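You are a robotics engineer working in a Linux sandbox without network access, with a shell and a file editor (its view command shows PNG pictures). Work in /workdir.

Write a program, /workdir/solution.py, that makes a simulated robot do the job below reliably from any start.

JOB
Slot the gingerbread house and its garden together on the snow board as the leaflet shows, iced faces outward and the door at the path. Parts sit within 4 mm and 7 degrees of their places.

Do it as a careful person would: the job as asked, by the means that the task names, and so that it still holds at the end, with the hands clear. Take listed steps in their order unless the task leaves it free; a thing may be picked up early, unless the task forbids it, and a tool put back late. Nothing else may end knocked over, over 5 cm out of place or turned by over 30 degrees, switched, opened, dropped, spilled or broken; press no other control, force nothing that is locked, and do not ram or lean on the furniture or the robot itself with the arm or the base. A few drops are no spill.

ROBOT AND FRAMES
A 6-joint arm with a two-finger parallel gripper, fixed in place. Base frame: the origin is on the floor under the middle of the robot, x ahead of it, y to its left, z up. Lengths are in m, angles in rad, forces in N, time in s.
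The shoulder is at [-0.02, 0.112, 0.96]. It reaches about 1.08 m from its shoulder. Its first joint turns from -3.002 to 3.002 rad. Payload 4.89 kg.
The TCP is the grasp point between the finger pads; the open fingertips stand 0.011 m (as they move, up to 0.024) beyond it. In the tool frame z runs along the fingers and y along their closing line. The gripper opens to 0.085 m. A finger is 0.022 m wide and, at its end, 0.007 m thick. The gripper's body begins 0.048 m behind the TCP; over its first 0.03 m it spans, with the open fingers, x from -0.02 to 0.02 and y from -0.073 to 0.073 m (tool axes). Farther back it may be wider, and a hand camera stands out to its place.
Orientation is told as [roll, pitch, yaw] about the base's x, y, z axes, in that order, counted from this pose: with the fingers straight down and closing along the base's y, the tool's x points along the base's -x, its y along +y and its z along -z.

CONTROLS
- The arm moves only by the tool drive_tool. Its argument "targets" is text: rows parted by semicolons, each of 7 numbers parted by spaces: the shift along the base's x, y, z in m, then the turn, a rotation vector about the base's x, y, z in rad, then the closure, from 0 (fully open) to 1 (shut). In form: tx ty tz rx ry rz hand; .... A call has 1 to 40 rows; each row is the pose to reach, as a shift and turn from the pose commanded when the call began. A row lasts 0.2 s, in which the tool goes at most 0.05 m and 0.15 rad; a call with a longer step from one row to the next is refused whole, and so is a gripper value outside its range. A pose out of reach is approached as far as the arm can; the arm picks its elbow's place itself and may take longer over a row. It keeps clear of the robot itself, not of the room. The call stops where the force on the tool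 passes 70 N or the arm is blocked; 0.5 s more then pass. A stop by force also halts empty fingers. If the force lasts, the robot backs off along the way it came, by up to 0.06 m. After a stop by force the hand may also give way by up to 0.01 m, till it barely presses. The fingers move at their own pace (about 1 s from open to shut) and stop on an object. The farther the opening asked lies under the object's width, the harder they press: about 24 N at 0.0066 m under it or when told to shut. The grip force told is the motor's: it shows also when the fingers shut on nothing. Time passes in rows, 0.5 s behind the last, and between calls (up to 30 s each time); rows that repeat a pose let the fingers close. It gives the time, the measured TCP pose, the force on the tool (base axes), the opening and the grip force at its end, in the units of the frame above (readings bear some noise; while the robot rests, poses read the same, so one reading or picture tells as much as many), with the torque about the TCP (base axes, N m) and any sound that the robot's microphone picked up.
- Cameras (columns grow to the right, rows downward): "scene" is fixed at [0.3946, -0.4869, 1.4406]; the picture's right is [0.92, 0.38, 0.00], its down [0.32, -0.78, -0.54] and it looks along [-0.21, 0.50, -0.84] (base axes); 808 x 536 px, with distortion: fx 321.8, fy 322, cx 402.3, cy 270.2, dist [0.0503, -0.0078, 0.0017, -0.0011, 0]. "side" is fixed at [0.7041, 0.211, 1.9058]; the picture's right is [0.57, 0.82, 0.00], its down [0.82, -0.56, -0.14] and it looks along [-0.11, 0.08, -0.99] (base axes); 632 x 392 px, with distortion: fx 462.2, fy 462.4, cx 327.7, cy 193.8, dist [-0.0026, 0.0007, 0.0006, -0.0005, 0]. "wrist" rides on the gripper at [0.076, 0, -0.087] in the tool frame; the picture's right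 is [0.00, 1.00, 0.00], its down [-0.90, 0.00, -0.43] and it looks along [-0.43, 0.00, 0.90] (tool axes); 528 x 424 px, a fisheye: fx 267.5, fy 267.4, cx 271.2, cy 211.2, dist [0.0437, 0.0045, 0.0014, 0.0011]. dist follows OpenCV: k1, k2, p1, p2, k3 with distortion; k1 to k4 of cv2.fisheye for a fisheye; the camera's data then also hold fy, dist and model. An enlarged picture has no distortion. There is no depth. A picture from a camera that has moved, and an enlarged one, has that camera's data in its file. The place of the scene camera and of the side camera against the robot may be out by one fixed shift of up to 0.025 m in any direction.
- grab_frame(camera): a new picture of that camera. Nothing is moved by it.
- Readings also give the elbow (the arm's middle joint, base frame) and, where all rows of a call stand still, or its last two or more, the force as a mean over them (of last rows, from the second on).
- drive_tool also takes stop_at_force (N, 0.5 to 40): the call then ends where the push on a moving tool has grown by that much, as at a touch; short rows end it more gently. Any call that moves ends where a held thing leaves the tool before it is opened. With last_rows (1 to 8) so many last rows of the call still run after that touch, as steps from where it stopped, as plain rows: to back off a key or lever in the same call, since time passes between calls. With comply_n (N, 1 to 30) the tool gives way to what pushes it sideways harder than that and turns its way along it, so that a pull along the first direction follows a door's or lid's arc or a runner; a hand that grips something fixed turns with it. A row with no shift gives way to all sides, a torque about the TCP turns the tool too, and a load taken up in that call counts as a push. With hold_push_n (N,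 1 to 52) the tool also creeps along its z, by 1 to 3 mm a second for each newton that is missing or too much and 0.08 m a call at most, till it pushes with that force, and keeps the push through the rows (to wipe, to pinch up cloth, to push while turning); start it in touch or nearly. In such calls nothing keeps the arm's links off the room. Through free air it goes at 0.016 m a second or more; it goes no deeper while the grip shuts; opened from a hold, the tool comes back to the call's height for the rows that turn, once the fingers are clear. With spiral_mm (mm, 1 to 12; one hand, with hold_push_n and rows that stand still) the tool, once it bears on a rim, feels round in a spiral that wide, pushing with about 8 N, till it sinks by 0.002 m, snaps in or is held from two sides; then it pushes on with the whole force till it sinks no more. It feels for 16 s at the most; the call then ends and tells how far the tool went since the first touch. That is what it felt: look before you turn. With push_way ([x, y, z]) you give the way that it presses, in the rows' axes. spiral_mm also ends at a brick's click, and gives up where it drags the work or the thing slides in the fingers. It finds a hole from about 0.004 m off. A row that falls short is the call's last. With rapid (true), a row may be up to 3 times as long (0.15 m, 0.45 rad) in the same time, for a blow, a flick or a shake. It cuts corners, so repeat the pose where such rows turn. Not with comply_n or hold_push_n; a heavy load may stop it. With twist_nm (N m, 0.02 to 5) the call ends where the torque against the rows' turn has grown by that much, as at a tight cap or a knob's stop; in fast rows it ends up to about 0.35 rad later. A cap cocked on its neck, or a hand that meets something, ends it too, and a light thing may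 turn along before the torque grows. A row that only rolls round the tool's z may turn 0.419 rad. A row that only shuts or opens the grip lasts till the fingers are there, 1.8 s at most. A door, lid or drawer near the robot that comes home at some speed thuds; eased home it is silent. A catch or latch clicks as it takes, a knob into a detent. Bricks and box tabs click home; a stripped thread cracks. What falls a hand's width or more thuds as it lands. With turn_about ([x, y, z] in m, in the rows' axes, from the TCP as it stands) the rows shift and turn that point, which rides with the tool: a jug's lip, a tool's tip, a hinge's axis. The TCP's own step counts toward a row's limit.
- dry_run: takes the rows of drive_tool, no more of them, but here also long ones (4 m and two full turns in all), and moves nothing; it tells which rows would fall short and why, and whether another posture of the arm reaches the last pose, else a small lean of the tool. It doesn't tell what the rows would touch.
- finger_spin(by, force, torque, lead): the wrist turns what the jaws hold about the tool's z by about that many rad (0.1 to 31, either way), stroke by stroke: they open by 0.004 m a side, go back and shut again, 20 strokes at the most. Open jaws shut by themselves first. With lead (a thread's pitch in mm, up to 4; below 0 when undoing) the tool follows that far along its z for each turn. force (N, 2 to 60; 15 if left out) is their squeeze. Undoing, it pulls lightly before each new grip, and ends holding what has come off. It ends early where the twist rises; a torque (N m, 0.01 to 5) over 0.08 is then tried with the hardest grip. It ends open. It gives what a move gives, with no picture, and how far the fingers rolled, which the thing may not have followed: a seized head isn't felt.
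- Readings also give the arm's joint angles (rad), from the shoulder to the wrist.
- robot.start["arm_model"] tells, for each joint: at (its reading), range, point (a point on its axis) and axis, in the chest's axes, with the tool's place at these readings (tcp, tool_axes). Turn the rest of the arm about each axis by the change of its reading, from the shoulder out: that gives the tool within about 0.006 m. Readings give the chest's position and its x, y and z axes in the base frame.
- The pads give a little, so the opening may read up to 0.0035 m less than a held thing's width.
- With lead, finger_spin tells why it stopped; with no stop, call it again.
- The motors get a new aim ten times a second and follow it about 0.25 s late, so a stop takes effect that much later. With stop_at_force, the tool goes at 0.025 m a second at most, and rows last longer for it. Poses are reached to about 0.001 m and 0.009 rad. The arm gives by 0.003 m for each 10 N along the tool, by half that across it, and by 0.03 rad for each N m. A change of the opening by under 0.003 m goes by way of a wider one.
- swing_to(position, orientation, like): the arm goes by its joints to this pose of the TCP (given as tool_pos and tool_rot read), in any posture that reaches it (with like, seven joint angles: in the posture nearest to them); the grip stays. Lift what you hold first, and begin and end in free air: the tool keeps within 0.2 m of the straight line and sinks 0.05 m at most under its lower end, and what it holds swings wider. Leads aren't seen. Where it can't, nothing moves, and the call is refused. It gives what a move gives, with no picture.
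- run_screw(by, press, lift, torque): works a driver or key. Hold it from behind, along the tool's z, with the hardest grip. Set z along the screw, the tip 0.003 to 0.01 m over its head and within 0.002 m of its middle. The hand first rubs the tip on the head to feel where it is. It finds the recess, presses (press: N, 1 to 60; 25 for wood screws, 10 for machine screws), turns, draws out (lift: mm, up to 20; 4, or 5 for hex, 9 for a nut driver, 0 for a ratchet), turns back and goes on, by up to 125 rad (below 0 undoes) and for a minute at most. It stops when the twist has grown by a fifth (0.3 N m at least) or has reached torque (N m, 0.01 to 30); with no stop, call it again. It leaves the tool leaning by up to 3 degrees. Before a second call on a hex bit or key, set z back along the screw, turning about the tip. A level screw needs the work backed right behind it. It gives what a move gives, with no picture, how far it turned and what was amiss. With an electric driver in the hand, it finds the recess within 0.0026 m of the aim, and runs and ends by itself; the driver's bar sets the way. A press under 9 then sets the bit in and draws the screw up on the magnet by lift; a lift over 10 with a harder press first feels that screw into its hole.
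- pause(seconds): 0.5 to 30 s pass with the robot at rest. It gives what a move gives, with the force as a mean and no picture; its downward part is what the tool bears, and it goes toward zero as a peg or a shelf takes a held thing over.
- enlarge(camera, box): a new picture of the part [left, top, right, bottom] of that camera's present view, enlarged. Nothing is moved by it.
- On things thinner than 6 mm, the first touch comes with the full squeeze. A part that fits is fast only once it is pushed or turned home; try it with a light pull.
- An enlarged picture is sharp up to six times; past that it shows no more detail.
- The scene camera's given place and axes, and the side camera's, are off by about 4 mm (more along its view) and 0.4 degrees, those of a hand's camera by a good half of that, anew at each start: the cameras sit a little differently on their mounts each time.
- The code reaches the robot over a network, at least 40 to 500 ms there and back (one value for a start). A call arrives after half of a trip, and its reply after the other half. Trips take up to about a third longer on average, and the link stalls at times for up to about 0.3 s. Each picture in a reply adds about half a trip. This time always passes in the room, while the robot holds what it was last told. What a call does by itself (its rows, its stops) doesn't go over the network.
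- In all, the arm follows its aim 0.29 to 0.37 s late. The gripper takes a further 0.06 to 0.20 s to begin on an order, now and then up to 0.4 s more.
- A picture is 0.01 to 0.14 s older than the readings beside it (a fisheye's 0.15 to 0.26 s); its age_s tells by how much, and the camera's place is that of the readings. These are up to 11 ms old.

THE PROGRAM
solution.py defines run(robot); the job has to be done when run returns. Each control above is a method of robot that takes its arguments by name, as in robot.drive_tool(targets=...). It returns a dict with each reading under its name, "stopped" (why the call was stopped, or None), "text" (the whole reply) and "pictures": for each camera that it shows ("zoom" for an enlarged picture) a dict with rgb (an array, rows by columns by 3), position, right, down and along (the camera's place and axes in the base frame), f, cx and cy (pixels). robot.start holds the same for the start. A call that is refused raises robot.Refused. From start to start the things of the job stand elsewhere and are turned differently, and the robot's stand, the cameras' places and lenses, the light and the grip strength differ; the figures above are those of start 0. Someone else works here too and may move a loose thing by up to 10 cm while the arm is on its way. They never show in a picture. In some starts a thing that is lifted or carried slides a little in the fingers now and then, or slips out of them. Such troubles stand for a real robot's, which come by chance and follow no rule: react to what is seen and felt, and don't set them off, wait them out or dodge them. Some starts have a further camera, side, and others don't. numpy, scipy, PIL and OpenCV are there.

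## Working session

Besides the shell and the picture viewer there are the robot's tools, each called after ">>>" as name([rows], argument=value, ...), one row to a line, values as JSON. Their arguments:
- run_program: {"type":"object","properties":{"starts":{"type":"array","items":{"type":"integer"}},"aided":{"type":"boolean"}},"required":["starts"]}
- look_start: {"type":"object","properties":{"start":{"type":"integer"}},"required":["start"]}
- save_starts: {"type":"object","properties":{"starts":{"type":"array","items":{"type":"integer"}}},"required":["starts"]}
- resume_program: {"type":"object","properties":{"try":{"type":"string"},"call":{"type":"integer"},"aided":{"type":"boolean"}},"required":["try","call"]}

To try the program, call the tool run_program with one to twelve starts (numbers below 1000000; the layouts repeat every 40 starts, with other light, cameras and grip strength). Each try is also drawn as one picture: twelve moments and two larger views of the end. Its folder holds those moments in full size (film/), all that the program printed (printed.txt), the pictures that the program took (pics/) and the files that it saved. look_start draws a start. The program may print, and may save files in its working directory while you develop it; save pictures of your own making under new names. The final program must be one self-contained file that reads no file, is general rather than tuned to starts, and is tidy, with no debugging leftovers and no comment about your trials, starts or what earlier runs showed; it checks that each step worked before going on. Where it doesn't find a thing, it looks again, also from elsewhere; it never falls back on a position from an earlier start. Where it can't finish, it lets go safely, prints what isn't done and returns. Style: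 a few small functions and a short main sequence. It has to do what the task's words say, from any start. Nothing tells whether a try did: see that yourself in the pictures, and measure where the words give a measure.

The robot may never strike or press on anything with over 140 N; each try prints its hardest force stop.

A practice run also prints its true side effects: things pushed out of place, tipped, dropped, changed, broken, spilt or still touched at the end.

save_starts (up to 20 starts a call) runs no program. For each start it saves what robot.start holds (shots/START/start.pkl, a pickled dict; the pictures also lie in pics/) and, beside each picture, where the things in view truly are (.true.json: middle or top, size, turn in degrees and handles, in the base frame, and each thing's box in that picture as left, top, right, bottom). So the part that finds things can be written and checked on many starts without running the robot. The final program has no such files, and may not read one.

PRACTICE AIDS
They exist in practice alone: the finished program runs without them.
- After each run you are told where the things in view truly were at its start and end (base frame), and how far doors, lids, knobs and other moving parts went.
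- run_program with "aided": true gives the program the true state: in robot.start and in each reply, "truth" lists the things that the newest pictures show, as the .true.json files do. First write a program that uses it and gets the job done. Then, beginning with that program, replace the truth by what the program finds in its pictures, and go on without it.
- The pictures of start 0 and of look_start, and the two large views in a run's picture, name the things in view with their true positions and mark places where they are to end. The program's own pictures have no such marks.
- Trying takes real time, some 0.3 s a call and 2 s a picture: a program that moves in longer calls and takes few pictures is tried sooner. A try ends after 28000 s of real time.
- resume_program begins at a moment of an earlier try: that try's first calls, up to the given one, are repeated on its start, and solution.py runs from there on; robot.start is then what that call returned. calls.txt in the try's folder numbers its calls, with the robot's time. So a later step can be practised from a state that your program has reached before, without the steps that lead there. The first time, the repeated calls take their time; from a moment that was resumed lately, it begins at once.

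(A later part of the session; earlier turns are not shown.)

```bash
cd /workdir && ls && wc -l src/*.py && cat build.sh && cat dev.py && cat off.py
```

```text
build.sh
cal0.npy
dev.py
ed.py
geo.py
grid.py
lib0.py
mont.py
o1.txt
o2.txt
off.py
pics
probe1.py
probe2.py
probe3.py
runs
shots
show.py
solution.py
src
src_018
start0
t1.py
t10.py
t11.py
t12.py
t13.py
t14.py
t15.py
t16.py
t17.py
t18.py
t19.py
t2.py
t20.py
t21.py
t22.py
t23.py
t24.py
t25.py
t26.py
t27.py
t3.py
t4.py
t5.py
t6.py
t7.py
t8.py
t9.py
tab.py
tmp_m.png
tmp_n.png
v1.py
v2.py
   79 src/a_core.py
  231 src/b_shapes.py
  132 src/c_arm.py
  152 src/d_plan.py
  283 src/e_vision.py
  192 src/f_find.py
  230 src/g_scout.py
  335 src/h_job.py
 1634 total
#!/bin/bash
# build.sh [extra files]: concatenates the sources
cat src/*.py "$@" > solution.py && python -c "import ast;ast.parse(open('solution.py').read())" && wc -l solution.py

# ================================================================ development only
import pickle as _pickle, time as _time, traceback as _tb
_LOG = []
_STATE = {'time': 0, 'truth': None, 'snaps': []}
_OUT = open('trace.txt', 'w')
def _say(*a):
    print('[%d t%.0f]' % (len(_LOG) - 1, _STATE['time']), *a, file=_OUT, flush=True)
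    if a[0] in ('lost', 'detour') or 'held thing' in str(a): print('[%d]' % (len(_LOG) - 1), *a)
class _Logged:
    def __init__(self, robot):
        self._r, self.start, self.Refused = robot, robot.start, robot.Refused
        _LOG.append(('start', {}, robot.start))
    def __getattr__(self, name):
        def call(**kw):
            reply = getattr(self._r, name)(**kw)
            _LOG.append((name, kw, reply))
            _STATE['time'] = reply.get('time_s', _STATE['time'])
            if reply.get('truth'): _STATE['truth'] = reply['truth']
            noise = [l for l in reply['text'].split('\n') if 'sound' in l or 'crash' in l or 'thud' in l]
            if reply.get('stopped') or noise:
                _say(name, 'STOPPED', str(reply.get('stopped'))[11:60], noise, reply.get('ft_force'))
            return reply
        return call
def _desc(t):
    return '%s %s yaw %.1f' % (t.kind, t.middle().round(1), heading(t.pose[:3, 2 if t.kind in ('lollipop', 'stick') else 0]))
def _rel(a, b):
    d = inv(a) @ b
    return '%s %s' % (spot(d).round(2), np.degrees(turn_of(d)).round(2))
def _truth(t):
    T = _STATE['truth']
    if not T: return ''
    T = T['things'] if isinstance(T, dict) else T
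    c = t.middle() if t.kind != 'lollipop' else apply(t.pose, (0, 0, -18.5))
    if t.kind == 'roof': c = apply(t.pose, (0, 0, 12))
    T = [x for x in T if t.kind.split()[-1] in x['name']]
    if not T: return ''
    x = min(T, key=lambda x: norm(1000 * np.array(x['centre']) - c))
    return 'belief-true %s tilt %s' % ((c - 1000 * np.array(x['centre'])).round(1), x['tilt'])
def _snap(job, label):
    _STATE['snaps'].append(dict(label=label, call=len(_LOG) - 1, things=[(t.kind, t.pose.copy(), job.things.index(t.base) if t.base in job.things else None) for t in job.things],
        wrist=job.wrist.mount.copy(), scene=job.scene.mount.copy(), balance=(job.wrist.balance, job.scene.balance), table=job.planner.table,
        top=None if job.top is None else job.top.start, hold=job.hold, held=job.things.index(job.held) if job.held else None))
def _trace(cls, name, after):
    if not hasattr(cls, name): return
    inner = getattr(cls, name)
    def outer(self, *a, **k):
        before = dict(hold=getattr(self, 'hold', None), pose=a[0].pose.copy() if a and isinstance(a[0], Thing) else None, cpu=_time.process_time(), force=self.arm.force)
        result = inner(self, *a, **k)
        text = after(self, a, result, before)
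        if text: _say(name, text)
        if name in _SNAP: _snap(self, name)
        return result
    setattr(cls, name, outer)
_SNAP = ('survey', 'check_place', 'check_hold', 'do', 'look_for', 'inspect')
_lean = lambda tool: np.degrees(np.arccos(np.clip(-tool[2, 2], -1, 1)))
_plan = lambda j, a, r, b: '%s: ' % _desc(a[0]) + ('NONE' if r is None else 'lean %.0f>%.0f' % (_lean(a[0].pose @ r[0].tool), _lean(r[1].pose @ r[0].tool))) + ' cpu %.1f' % (_time.process_time() - b['cpu'])
_trace(Job, 'survey', lambda j, a, r, b: 'scene %s mount %s cpu %.0f\n    ' % (j.scene_works, spot(j.scene.mount).round(1), _time.process_time() - b['cpu']) + '\n    '.join(_desc(t) for t in j.things if t.base is None))
_trace(Job, 'direct', lambda j, a, r, b: r is not None and _plan(j, a, r, b))
_trace(Job, 'detour', _plan)
_trace(Job, 'check_place', lambda j, a, r, b: '%s moved %s %s' % (r, _rel(b['pose'], a[0].pose), _truth(a[0])))
_trace(Job, 'close_on', lambda j, a, r, b: '%s width %.1f squeeze %.1f force %s' % (r, j.arm.width, j.arm.squeeze, j.arm.force))
_trace(Job, 'check_hold', lambda j, a, r, b: 'met %.2f moved %s w %.1f sq %.1f %s' % (r, _rel(b['hold'], j.hold), j.arm.width, j.arm.squeeze, _truth(j.held)))
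_trace(Job, 'lower', lambda j, a, r, b: '%s at %s dF %s' % (r, _rel(a[0], j.arm.pose @ j.hold), j.arm.force - b['force']))
_trace(Job, 'sits', lambda j, a, r, b: '%s %s %s' % (r, _rel(a[1], a[0].pose), _truth(a[0])))
_trace(Job, 'inspect', lambda j, a, r, b: '%s' % r)
_trace(Job, 'showing_pose', lambda j, a, r, b: 'from hover %s cpu %.1f' % (np.round(apart(r, pose(a[0].lift) @ a[0].pose @ inv(j.hold))), _time.process_time() - b['cpu']))
_trace(Job, 'lost', lambda j, a, r, b: a[0].kind)
_trace(Job, 'do', lambda j, a, r, b: 'DONE %s cpu %.0f' % (STEPS[a[0]][0], _time.process_time() - b['cpu']))
_follow = follow
def follow(group, views, *a, **k):
    met = _follow(group, views, *a, **k)
    if met < 0.6: _say('follow', group[0].kind, 'met %.2f' % met, len(views))
    return met
def _dump():
    out = []
    for name, kw, reply in _LOG:
        reply = dict(reply)
        reply['pictures'] = {k: {a: b for a, b in dict(p).items() if a != 'rgb'} for k, p in (reply.get('pictures') or {}).items()}
        out.append((name, kw, reply))
    _pickle.dump(out, open('log.pkl', 'wb'))
    _pickle.dump(_STATE['snaps'], open('snaps.pkl', 'wb'))
_run = run
def run(robot):
    np.set_printoptions(suppress=True, precision=2, linewidth=170)
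    try:
        _run(_Logged(robot))
    except Exception:
        print(_tb.format_exc())
    finally:
        _dump()
"""offline helpers: exec this"""
import pickle,glob,time,sys,json,os
exec(''.join(open(f).read() for f in sorted(glob.glob('/workdir/src/*.py'))))
np.set_printoptions(suppress=True,precision=2,linewidth=170)
def load(run):
    L=pickle.load(open(f'/workdir/runs/{run}/log.pkl','rb'))
    files=sorted(f for f in glob.glob(f'/workdir/runs/{run}/pics/*.png') if not os.path.basename(f).startswith('000'))
    k=0
    for i,(name,kw,r) in enumerate(L):
        for cam,p in r['pictures'].items():
            f=f'/workdir/runs/{run}/pics/000_{cam}.png' if i==0 else files[k]
            k+=i>0
            p['rgb']=cv2.imread(f)[:,:,::-1].copy(); p['file']=f
    return L
class Fake:
    class Refused(Exception): pass
    def __init__(s,L): s.start=L[0][2]
def views_of(L):
    arm=Arm(Fake(L)); eye=Eye(arm,'wrist'); V=[]
    for name,kw,r in L[1:]:
        if 'tool_pos' in r: arm.read(r)
        for p in r['pictures'].values(): V.append(View(eye,p))
    return arm,eye,V
def draw(view,group,things=(),scale=1.5,reach=1.5,mask=True):
    im=np.clip(view.picture['rgb'][:,:,::-1]*(1-.35*(view.free<.5)*mask)[...,None]+np.array([60,0,0])*((view.free<.5)*mask)[...,None],0,255).astype(np.uint8)
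    im=cv2.resize(im,None,fx=scale,fy=scale,interpolation=cv2.INTER_CUBIC)
    if 1:
        for c in view.outline(group,things):
            e=view.edges(*c,reach); uv=view.project(e.points)
            miss=abs(np.sum((uv-e.pixels)*e.normals,1))/np.maximum(e.scale,2)
            for p,f,m in zip(uv,e.found,miss):
                cv2.circle(im,tuple(np.int32(((p+.5)*scale-.5)*16)),20,(0,255,0) if f and m<.4 else (0,255,255) if f else (255,0,255),-1,cv2.LINE_AA,4)
    return im
def sheet(ims,n,out='/workdir/tmp_m.png'):
    H=max(i.shape[0] for i in ims);W=max(i.shape[1] for i in ims)
    cs=[np.pad(i,((0,H-i.shape[0]),(0,W-i.shape[1]),(0,0))) for i in ims]
    while len(cs)%n: cs.append(cs[0]*0)
    cv2.imwrite(out,np.vstack([np.hstack(cs[i:i+n]) for i in range(0,len(cs),n)]))
def desc(t): return '%s %s yaw %.1f'%(t.kind,t.middle().round(1),heading(t.pose[:3,2 if t.kind in('lollipop','stick') else 0]))
def snaps(run): return pickle.load(open(f'/workdir/runs/{run}/snaps.pkl','rb'))
def restore(run,snap,L=None):
    """a Job as it was at a snapshot, and the views taken just before it"""
    L=L or load(run); job=Job(Fake(L))
    th=job.things; th+=[Thing(k,p) for k,p,b in snap['things']]
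    for t,(k,p,b) in zip(th,snap['things']): t.base=None if b is None else th[b]
    job.board=th[0]; job.wrist.mount,job.scene.mount=snap['wrist'],snap['scene']; job.wrist.balance,job.scene.balance=snap['balance']
    job.planner.table=snap['table']; job.top=Prism('t',snap['top'],(0,2000)); job.hold=snap['hold']; job.held=None if snap['held'] is None else th[snap['held']]
    V=[]
    for name,kw,r in L[1:snap['call']+1]:
        if 'tool_pos' in r: job.arm.read(r)
    job.arm.aim=job.arm.pose; job.arm.opening=job.arm.width
    i=snap['call']
    while L[i][0] in('enlarge','grab_frame'):
        V.insert(0,View(job.wrist if L[i][1]['camera']=='wrist' else job.scene,list(L[i][2]['pictures'].values())[0])); i-=1
    return job,V
```

```bash
cd /workdir && cat src/a_core.py src/b_shapes.py src/c_arm.py
```

```text
"""Builds the gingerbread house and its garden in the order of the leaflet.

Lengths are in mm and poses are 4 x 4 matrices. Things are found by fitting the edges of their
shapes to pictures of the hand camera, which is first calibrated on the snow board.
"""
from collections import namedtuple
from contextlib import suppress
from functools import cache
from itertools import chain, islice, product

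import cv2
import numpy as np
from scipy.linalg import block_diag
from scipy.ndimage import gaussian_filter, gaussian_filter1d
from scipy.spatial.transform import Rotation

X, Y, Z = np.eye(3)
deg = np.radians
inv = np.linalg.inv
norm = np.linalg.norm


class Trouble(Exception):
    """A step could not be done."""


# ---------------------------------------------------------------- poses

def pose(position=(0, 0, 0), turn=(0, 0, 0)):
    matrix = np.eye(4)
    matrix[:3, :3] = cv2.Rodrigues(np.array(turn, float))[0]
    matrix[:3, 3] = position
    return matrix


def frame(position, x_axis, z_axis):
    matrix = pose(position)
    z_axis = unit(z_axis)
    y_axis = unit(np.cross(z_axis, x_axis))
    matrix[:3, :3] = np.column_stack([np.cross(y_axis, z_axis), y_axis, z_axis])
    return matrix


def shift(x=0.0, y=0.0, z=0.0):
    return pose((x, y, z))


def spin(axis, degrees):
    return pose(turn=np.asarray(axis) * deg(degrees))


def unit(vector):
    return np.asarray(vector, float) / (norm(vector, axis=-1, keepdims=True) + 1e-12)


def apply(matrix, points):
    return np.asarray(points, float) @ matrix[:3, :3].T + matrix[:3, 3]


def spot(matrix):
    return matrix[:3, 3]


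def turn_of(matrix):
    return Rotation.from_matrix(matrix[:3, :3]).as_rotvec()


def heading(vector):
    return np.degrees(np.arctan2(vector[1], vector[0]))


def apart(a, b):
    """Distance and angle in degrees between two poses."""
    return norm(spot(a) - spot(b)), np.degrees(norm(turn_of(inv(a) @ b)))


def grid(*axes):
    return np.array(list(product(*axes)), float)


# ---------------------------------------------------------------- solids

def wound(ring, sense):
    ring = np.array(ring, float)
    return ring if sense * cv2.contourArea(np.float32(ring), True) > 0 else ring[::-1]


def box(x, y, width, height):
    return [(x + i * width / 2, y + j * height / 2) for i, j in ((-1, -1), (1, -1), (1, 1), (-1, 1))]


def circle(radius, corners=24):
    return radius * np.exp(2j * np.pi * np.arange(corners) / corners).view(float).reshape(-1, 2)


def mirrored(half):
    return list(half) + [(-x, y) for x, y in half[::-1] if x]


def dotted(starts, ends, spacing):
    """Points spread over line segments, and the number of the segment for each."""
    counts = np.ceil(norm(ends - starts, axis=1) / spacing).astype(int)
    index = np.repeat(np.arange(len(starts)), counts)
    share = np.concatenate([(np.arange(count) + 0.5) / count for count in counts] + [[]])
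    return starts[index] + share[:, None] * (ends - starts)[index], index


class Prism:
    """An outline with holes in the xy plane, drawn out along z."""

    def __init__(self, colour, outline, z_range, holes=()):
        rings = [wound(outline, 1)] + [wound(hole, -1) for hole in holes]
        self.colour = colour
        self.start = np.vstack(rings)
        self.run = np.vstack([np.roll(ring, -1, 0) - ring for ring in rings])
        self.normal = np.cross(np.pad(unit(self.run), ((0, 0), (0, 1))), Z)
        self.normal_before = np.cross(np.pad(unit(np.vstack([r - np.roll(r, 1, 0) for r in rings])),
                                             ((0, 0), (0, 1))), Z)
        self.low = np.append(self.start.min(0), z_range[0])
        self.high = np.append(self.start.max(0), z_range[1])
        self.corners = np.array([(x, y, z) for x, y in rings[0] for z in z_range])

    def distance(self, points):
        """Distance from the surface, below 0 inside."""
        u, v = points[:, :1] - self.start[:, 0], points[:, 1:2] - self.start[:, 1]
        du, dv = self.run.T
        share = np.clip((u * du + v * dv) / (du * du + dv * dv), 0, 1)
        gap = np.hypot(u - share * du, v - share * dv).min(1)
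        inside = (((v < 0) != (v < dv)) & ((u * dv - v * du) * dv < 0)).sum(1) % 2
        flat = np.where(inside, -gap, gap)
        tall = np.maximum(self.low[2] - points[:, 2], points[:, 2] - self.high[2])
        return np.where((flat > 0) & (tall > 0), np.hypot(flat, tall), np.maximum(flat, tall))

    def contour(self, eye, spacing):
        """Points and outward directions of the edges that stand against the background.

        White on white shows only as shade, so of board and table the rims of the top face are taken instead.
        """
        low = np.column_stack([self.start, np.full(len(self.start), self.low[2])])
        run, rise = np.pad(self.run, ((0, 0), (0, 1))), Z * (self.high[2] - self.low[2])
        facing = np.sum((eye - low) * self.normal, 1) > 0
        facing_before = np.sum((eye - low) * self.normal_before, 1) > 0
        convex = np.cross(self.normal_before, self.normal)[:, 2] > 0
        starts, ends = np.vstack([low + rise, low, low]), np.vstack([low + rise + run, low + run, low + rise])
        outward = np.vstack([self.normal + Z, self.normal - Z, self.normal + self.normal_before])
        seen = np.concatenate([facing != (eye[2] > self.high[2]), facing != (eye[2] < self.low[2]),
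                               (facing != facing_before) & convex])
        if self.colour in ('snow', 'table'):
            outward[:, 2], seen = 0, np.arange(len(seen)) < len(low)
        points, index = dotted(starts[seen], ends[seen], spacing)
        along, outward = unit(ends - starts)[seen][index], unit(outward)[seen][index]
        across = unit(np.cross(along, eye - points))
        return points, across * np.sign(np.sum(across * outward, 1))[:, None]

    def beads(self):
        """Balls (x, y, z, radius) that fill the solid out roughly."""
        size = self.high - self.low
        radius = size.min() / 2
        cells = grid(*[np.linspace(low + radius, high - radius, int(length / 7) + 1)
                       for low, high, length in zip(self.low, self.high, size)])
        cells = cells[self.distance(cells) < -0.4 * radius]
        return np.column_stack([cells, np.full(len(cells), radius)])


class Ball:
    def __init__(self, colour, centre, radius):
        self.colour, self.centre, self.radius = colour, np.array(centre, float), radius
        self.low, self.high = self.centre - radius, self.centre + radius
        self.corners = grid(*zip(self.low, self.high))

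    def distance(self, points):
        return norm(points - self.centre, axis=1) - self.radius

    def contour(self, eye, spacing):
        sight, sine = unit(eye - self.centre), self.radius / norm(eye - self.centre)
        radial = circle(1, int(7 * self.radius / spacing) + 1) @ frame(eye, (0.5, 0.7, 0.1), sight)[:3, :2].T
        outward = sight * sine + radial * np.sqrt(1 - sine ** 2)
        return self.centre + self.radius * outward, outward

    def beads(self):
        return np.array([[*self.centre, self.radius]])


class Scallops:
    """The lines of icing on a roof panel."""
    colour = 'icing'

    def __init__(self):
        rows, y = grid((-41.25, -25.1, 15.45, 31.6), np.arange(-57, 58, 3)).T
        sine, cosine = np.sin(y * np.pi / 20.17), np.cos(y * np.pi / 20.17)
        smooth = abs(sine) > 0.3
        self.points = np.column_stack([rows + 10.9 * abs(sine), y, np.full(len(y), 7.3)])[smooth]
        self.along = (Y + np.outer(1.7 * np.sign(sine) * cosine, X))[smooth]

    def contour(self, eye, spacing):
        across = unit(np.cross(self.along, eye - self.points))
        return np.vstack([self.points + 0.9 * across, self.points - 0.9 * across]), np.vstack([across, -across])


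class Thing:
    """Solids that move together, where they are believed to be, and the board or rack that they stand in."""

    def __init__(self, kind, where, base=None):
        self.kind, self.pose, self.base = kind, where, base
        self.solids, self.lift = SHAPES[kind], 26 * Z

    def middle(self):
        return apply(self.pose, (self.solids[0].low + self.solids[0].high) / 2)

    def radius(self):
        return norm(self.solids[0].high - self.solids[0].low) / 2

    def beads(self):
        return np.vstack([solid.beads() for solid in self.solids])

    def distance(self, points, enough):
        """How far the points are from the surface, counted up to what is enough."""
        points, distance = apply(inv(self.pose), points), np.zeros(len(points)) + enough
        for solid in self.solids:
            near = np.maximum(solid.low - points, points - solid.high).max(1) < distance
            if near.any():
                distance[near] = np.minimum(distance[near], solid.distance(points[near]))
        return distance

    def gap(self, beads, enough):
        """The smallest gap to the balls (x, y, z, radius), counted up to what is enough."""
        return np.min(self.distance(beads[:, :3], enough + beads[:, 3]) - beads[:, 3])

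    def crossings(self, starts, ends):
        """Each solid's colour, and the share of the way from the starts to the ends at which it is met, or inf."""
        starts, ends = np.broadcast_arrays(apply(inv(self.pose), starts), apply(inv(self.pose), ends))
        ray = ends - starts + 1e-9
        for solid in self.solids:
            limits = np.stack([(solid.low - starts) / ray, (solid.high - starts) / ray])
            enter, leave = np.maximum(limits.min(0).max(1), 0), np.minimum(limits.max(0).min(1), 1)
            near, met = leave > enter, np.full(len(ray), np.inf)
            if near.any():
                steps = enter[near, None] + (leave - enter)[near, None] * np.linspace(0.03, 0.97, 16)
                probes = starts[near, None] + steps[..., None] * ray[near, None]
                met[near] = np.where(solid.distance(probes.reshape(-1, 3)).reshape(-1, 16) < -0.02, steps, np.inf).min(1)
            yield solid.colour, met

    def hides(self, points, eye):
        return np.isfinite([met for _, met in self.crossings(points, eye)]).any(0)

    def outline(self, eye, things):
        """Colour, points and outward directions of each contour, where the eye sees it against another colour."""
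        spacing, things = np.clip(self.radius() / 35, 1, 4), {self, *things}
        for solid in self.solids + ([SCALLOPS] if self.kind == 'roof' else []):
            points, outward = solid.contour(apply(inv(self.pose), eye), spacing)
            points, outward = apply(self.pose, points), outward @ self.pose[:3, :3].T
            shown = np.ones(len(points), bool)
            for thing in things:
                shown[shown] = ~thing.hides((points + 0.15 * outward)[shown], eye)
            if solid.colour in LOOK_ALIKES:
                beside = eye + 2000 * unit((points + 1.5 * outward)[shown] - eye)
                colours, met = zip((None, np.ones(len(beside))), *chain(*[t.crossings(eye, beside) for t in things]))
                shown[shown] = ~np.isin(colours, LOOK_ALIKES[solid.colour])[np.argmin(met, 0)]
            yield solid.colour, points[shown], outward[shown]


# ---------------------------------------------------------------- the kit

def plate(half_outline, holes=()):
    """A biscuit with its bottom edge along x, y up and its iced face toward z."""
    return [Prism('biscuit', mirrored(half_outline), (-3.5, 3.5), holes)]


def slot(x, end, depth):
    """A chamfered slot in an edge that runs toward +x (depth above 0) or toward -x."""
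    way = np.sign(depth)
    return [(x + way * across, end + way * deep) for across, deep in
            ((-6.1, 0), (-4.1, 2), (-4.1, abs(depth)), (4.1, abs(depth)), (4.1, 2), (6.1, 0))]


GABLE_SIDE = slot(42, 0, 33) + [(62, 0), (62, 50), (39.6, 72.4), (44.2, 77), (45.6, 82.7), (38.5, 89.8),
                                (32.9, 88.3), (28.3, 83.7), (0, 112)]
FENCE_GROOVES, HOLES, FIR_GROOVE, HOUSE = [(-97, -82), (53, -82)], [(-48, -82), (4, -82)], (97, -10), (-22, 34)
RACK_ROWS = {'fence': -75, 'fir': -25, 'wall': 25, 'gable': 75}
THICK, SUNK = 16, 11
SHAPES = {
    'table': [Prism('table', box(0, 800, 2400, 1600), (-700, 0))],
    'stand': [Prism('steel', box(-40, -42, 290, 350), (-900, -160)), Prism('steel', circle(80, 8), (-160, 80))],
    'board': [Prism('snow', box(0, 0, 274, 215), (-THICK, 0),
                    [box(HOUSE[0] + x, HOUSE[1], 8, 130) for x in (-42, 42)]
                    + [box(*at, 62, 8) for at in FENCE_GROOVES + [FIR_GROOVE]] + [box(*at, 5, 5) for at in HOLES])],
    'rack': [Prism('wood', box(0, 0, 150, 190), (-THICK, 0))],
    'leaflet': [Prism('paper', [(-97, 0), (97, 0), (97, 265)], (-210, 210))],
    'rest': [Prism('wood', box(0, 0, 88, 28), (0, 4))]
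    + [Prism('wood', box(x, y, 8, 7), (4, 14)) for x, y in grid((-40, 40), (-10.5, 10.5))],
    'wall': plate([(64, 0), (64, 74)] + slot(47.2, 74, -31.4)),
    'window gable': plate(GABLE_SIDE),
    'door gable': plate([(0, 44), (7, 42), (12, 37), (14, 30), (14, 0)] + GABLE_SIDE),
    'forked fir': plate([(30, 0), (30, 17), (19.2, 37), (24.8, 37), (13.7, 58), (18.9, 58), (7.8, 77)]
                        + slot(0, 77, -33.8)[:3]),
    'pointed fir': plate(slot(0, 0, 33.6)[3:] + [(30, 0), (30, 5.5), (19.2, 26), (24.8, 26), (13.7, 47), (18.9, 47),
                                                 (0, 80)]),
    'fence': plate([(30, 0), (30, 37), (22.5, 45), (15, 37), (15, 31), (7.5, 31), (7.5, 37), (0, 45)]),
    'roof': [Prism('biscuit', box(0, 0, 96, 128), (0, 7), [box(0, y, 18, 9.6) for y in (-47.2, 47.2)]),
             Prism('red', circle(8.5), (7, 15.5)), Ball('red', (0, 0, 15.5), 8.5)],
    'stick': [Prism('striped', circle(6), (-55, 55))],
    'lollipop': [Ball('red', (0, 0, 0), 9), Prism('white', circle(2, 12), (-44.3, -8.5)),
                 Ball('white', (0, 0, -45.3), 1.2)],
}
SHAPES.update(panel=SHAPES['roof'][:1], ball=SHAPES['lollipop'][:1])
SCALLOPS = Scallops()
LOOK_ALIKES = {'biscuit': ['biscuit'], 'wood': ['wood', 'biscuit'], 'red': ['red'], 'white': ['snow', 'paper'],
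               'striped': ['snow', 'paper']}
STAND = spin(X, 90)


# ---------------------------------------------------------------- the arm

UPPER_ARM, FOREARM, SIDE_STEP, WRIST_LINK, HAND_LENGTH = 425, 392, 134, 100, 242
NEAREST, ROLL_LIMIT = 250, 171
CAMERA = frame((75.7, 0, -87.25), Y, (-0.4304, 0, 0.9027))
FINGERTIP, PADS = 24, shift(z=13)
Posture = namedtuple('Posture', 'span roll slack beads')


def fingertip(opening):
    """How far the fingers' ends stand beyond the TCP."""
    return FINGERTIP - 13 * (max(opening - 10, 0) / 75) ** 2


@cache
def gripper_beads(opening):
    """Balls (x, y, z, radius) that make up fingers, linkage, body and camera in the tool frame."""
    inner, tip = opening / 2, fingertip(opening)
    side = np.vstack([
        grid((-7, 0, 7), [inner + 4], tip - np.arange(4, 38, 6.5), [4]),
        grid((-3, 3), [inner + 8], tip - np.arange(14, 38, 7), [6]),
        grid((-7, 7), [inner + 12], [tip - 46], [12]), grid((-6, 6), [inner + 22], [tip - 54], [13]),
        grid((-6, 6), [0.7 * inner + 30], [tip - 68], [15]), grid((-5, 5), [0.3 * inner + 46], [-68], [16]),
        grid((-5, 5), (12, 32), [-68], [17])])
    body = np.vstack([grid([0], [0], np.arange(-100, -190, -25), [39]), grid([-43], (-12, 12), (-95, -108), [17]),
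                      grid((52, 80), (-10, 10), [-99], [18])])
    return np.vstack([side, side * (1, -1, 1, 1), body])


FINGER_SWEEP = np.vstack([gripper_beads(opening) for opening in (19, 52, 85)])


def carried(matrix, beads):
    return np.column_stack([apply(matrix, beads[:, :3]), beads[:, 3]])


class Arm:
    """The robot's calls in terms of poses, and the geometry of its joints."""

    def __init__(self, robot):
        self.robot = robot
        self.shoulder = 1000 * np.add(robot.start['chest position'], robot.start['arm_model']['point'][0])
        self.read(robot.start)
        self.aim, self.opening = self.pose, self.width

    def read(self, reply):
        turn = Rotation.from_euler('xyz', reply['tool_rot']).as_rotvec()
        self.pose = pose(1000 * np.array(reply['tool_pos']), turn) @ spin(Y, 180)
        self.force, self.width = np.array(reply['ft_force']), 1000 * reply['grip_width']
        self.squeeze = reply['gripper_force']

    def posture(self, tool):
        """How far the arm is stretched, the last joint's angle, the room to their limits, and the wrist's links."""
        along = tool[:3, 2]
        wrist = spot(tool) - HAND_LENGTH * along
        x, y, _ = wrist - self.shoulder
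        swing = np.arctan2(y, x) - np.arcsin(min(SIDE_STEP / np.hypot(x, y), 1))
        side = np.array([-np.sin(swing), np.cos(swing), 0])
        ahead = unit(np.cross(along, side))
        knuckle = wrist - WRIST_LINK * ahead
        span = norm(knuckle - SIDE_STEP * side - self.shoulder)
        roll = heading((-ahead @ tool[:3, 0], np.cross(tool[:3, 0], ahead) @ along))
        slack = min(UPPER_ARM + FOREARM - span, span - NEAREST, 2 * (ROLL_LIMIT - abs(roll)),
                    300 * (0.95 - abs(along @ side)))
        links = [wrist, knuckle, knuckle - 65 * side, knuckle - SIDE_STEP * side]
        return Posture(span, roll, slack, np.column_stack([links, np.full(4, 58)]))

    def beads(self, tool):
        """Balls that make up the whole arm at that pose."""
        wrist = self.posture(tool).beads
        side, reach = unit(wrist[1, :3] - wrist[3, :3]), wrist[3, :3] - self.shoulder
        ahead = (UPPER_ARM ** 2 - FOREARM ** 2 + reach @ reach) / (2 * norm(reach))
        rise = np.sqrt(max(UPPER_ARM ** 2 - ahead ** 2, 0))
        elbow = self.shoulder + ahead * unit(reach) + rise * unit(np.cross(reach, side))
        links = np.vstack([np.linspace(self.shoulder, elbow, 9) + SIDE_STEP * side, np.linspace(elbow, wrist[3, :3], 9)])
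        return np.vstack([carried(tool, gripper_beads(self.width)), wrist, np.column_stack([links, np.full(18, 58)])])

    def rolled(self, position, along, roll):
        """The pose with the fingers pointing that way and the last joint at that angle."""
        tool = frame(position, (0.6, 0.8, 0.1), along)
        return tool @ spin(Z, roll - self.posture(tool).roll)

    def glide(self, a, b, step=45, turn_step=7):
        """Poses on a straight way from a to b that keeps the last joint within its range."""
        rolls = self.posture(a).roll, self.posture(b).roll
        count = int(max(1, np.ceil(apart(a, b)[0] / step), np.ceil(apart(a, b)[1] / turn_step)))
        while True:
            blends = [(a + share * (b - a), np.interp(share, (0, 1), rolls)) for share in np.arange(1, count + 1) / count]
            poses = [self.rolled(spot(blend), blend[:3, 2], roll) for blend, roll in blends]
            if max(apart(p, q)[1] for p, q in zip([a] + poses, poses)) <= turn_step + 0.1 or count > 300:
                return poses
            count += 1 + count // 10

    def drive(self, poses, **options):
        """Goes through the poses, one row each; tells whether it got through without a stop."""
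        while poses:
            turns = [turn_of(target @ inv(self.aim)) for target in poses[:40]]
            count = next((i for i, turn in enumerate(turns) if norm(turn) > 2), len(turns))
            closure = np.clip(1 - self.opening / 85, 0, 1)
            rows = [' '.join('%.5f' % value for value in (*(spot(target) - spot(self.aim)) / 1000, *turn, closure))
                    for target, turn in zip(poses[:count], turns)]
            reply = self.robot.drive_tool(targets='; '.join(rows), **options)
            self.read(reply)
            self.aim, poses = poses[count - 1], poses[count:]
            if reply['stopped'] or np.greater(apart(self.pose, self.aim), (15, 5)).any():
                self.aim = self.pose
                return False
        return True

    def move(self, *targets, step=45, **options):
        poses = [self.aim]
        for target in targets:
            poses += self.glide(poses[-1], target, step) + [target] * 2
        return self.drive(poses[1:-1], **options)

    def settle(self, target, point=(0, 0, 0), within=0.6):
        """Nudges the tool till the point, given in the tool frame, is where the target pose has it."""
        for _ in range(4):
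            miss = apply(target, point) - apply(self.pose, point)
            twist = turn_of(target @ inv(self.pose))
            twist[abs(twist) < 0.006] = 0
            if norm(miss) < within and not twist.any():
                break
            pivot = pose(apply(target, point))
            self.aim = pivot @ pose(-0.8 * miss, -0.7 * twist) @ inv(pivot) @ target
            self.move(target)

    def open_to(self, opening):
        self.opening = opening
        self.drive([self.aim] * 2)
```

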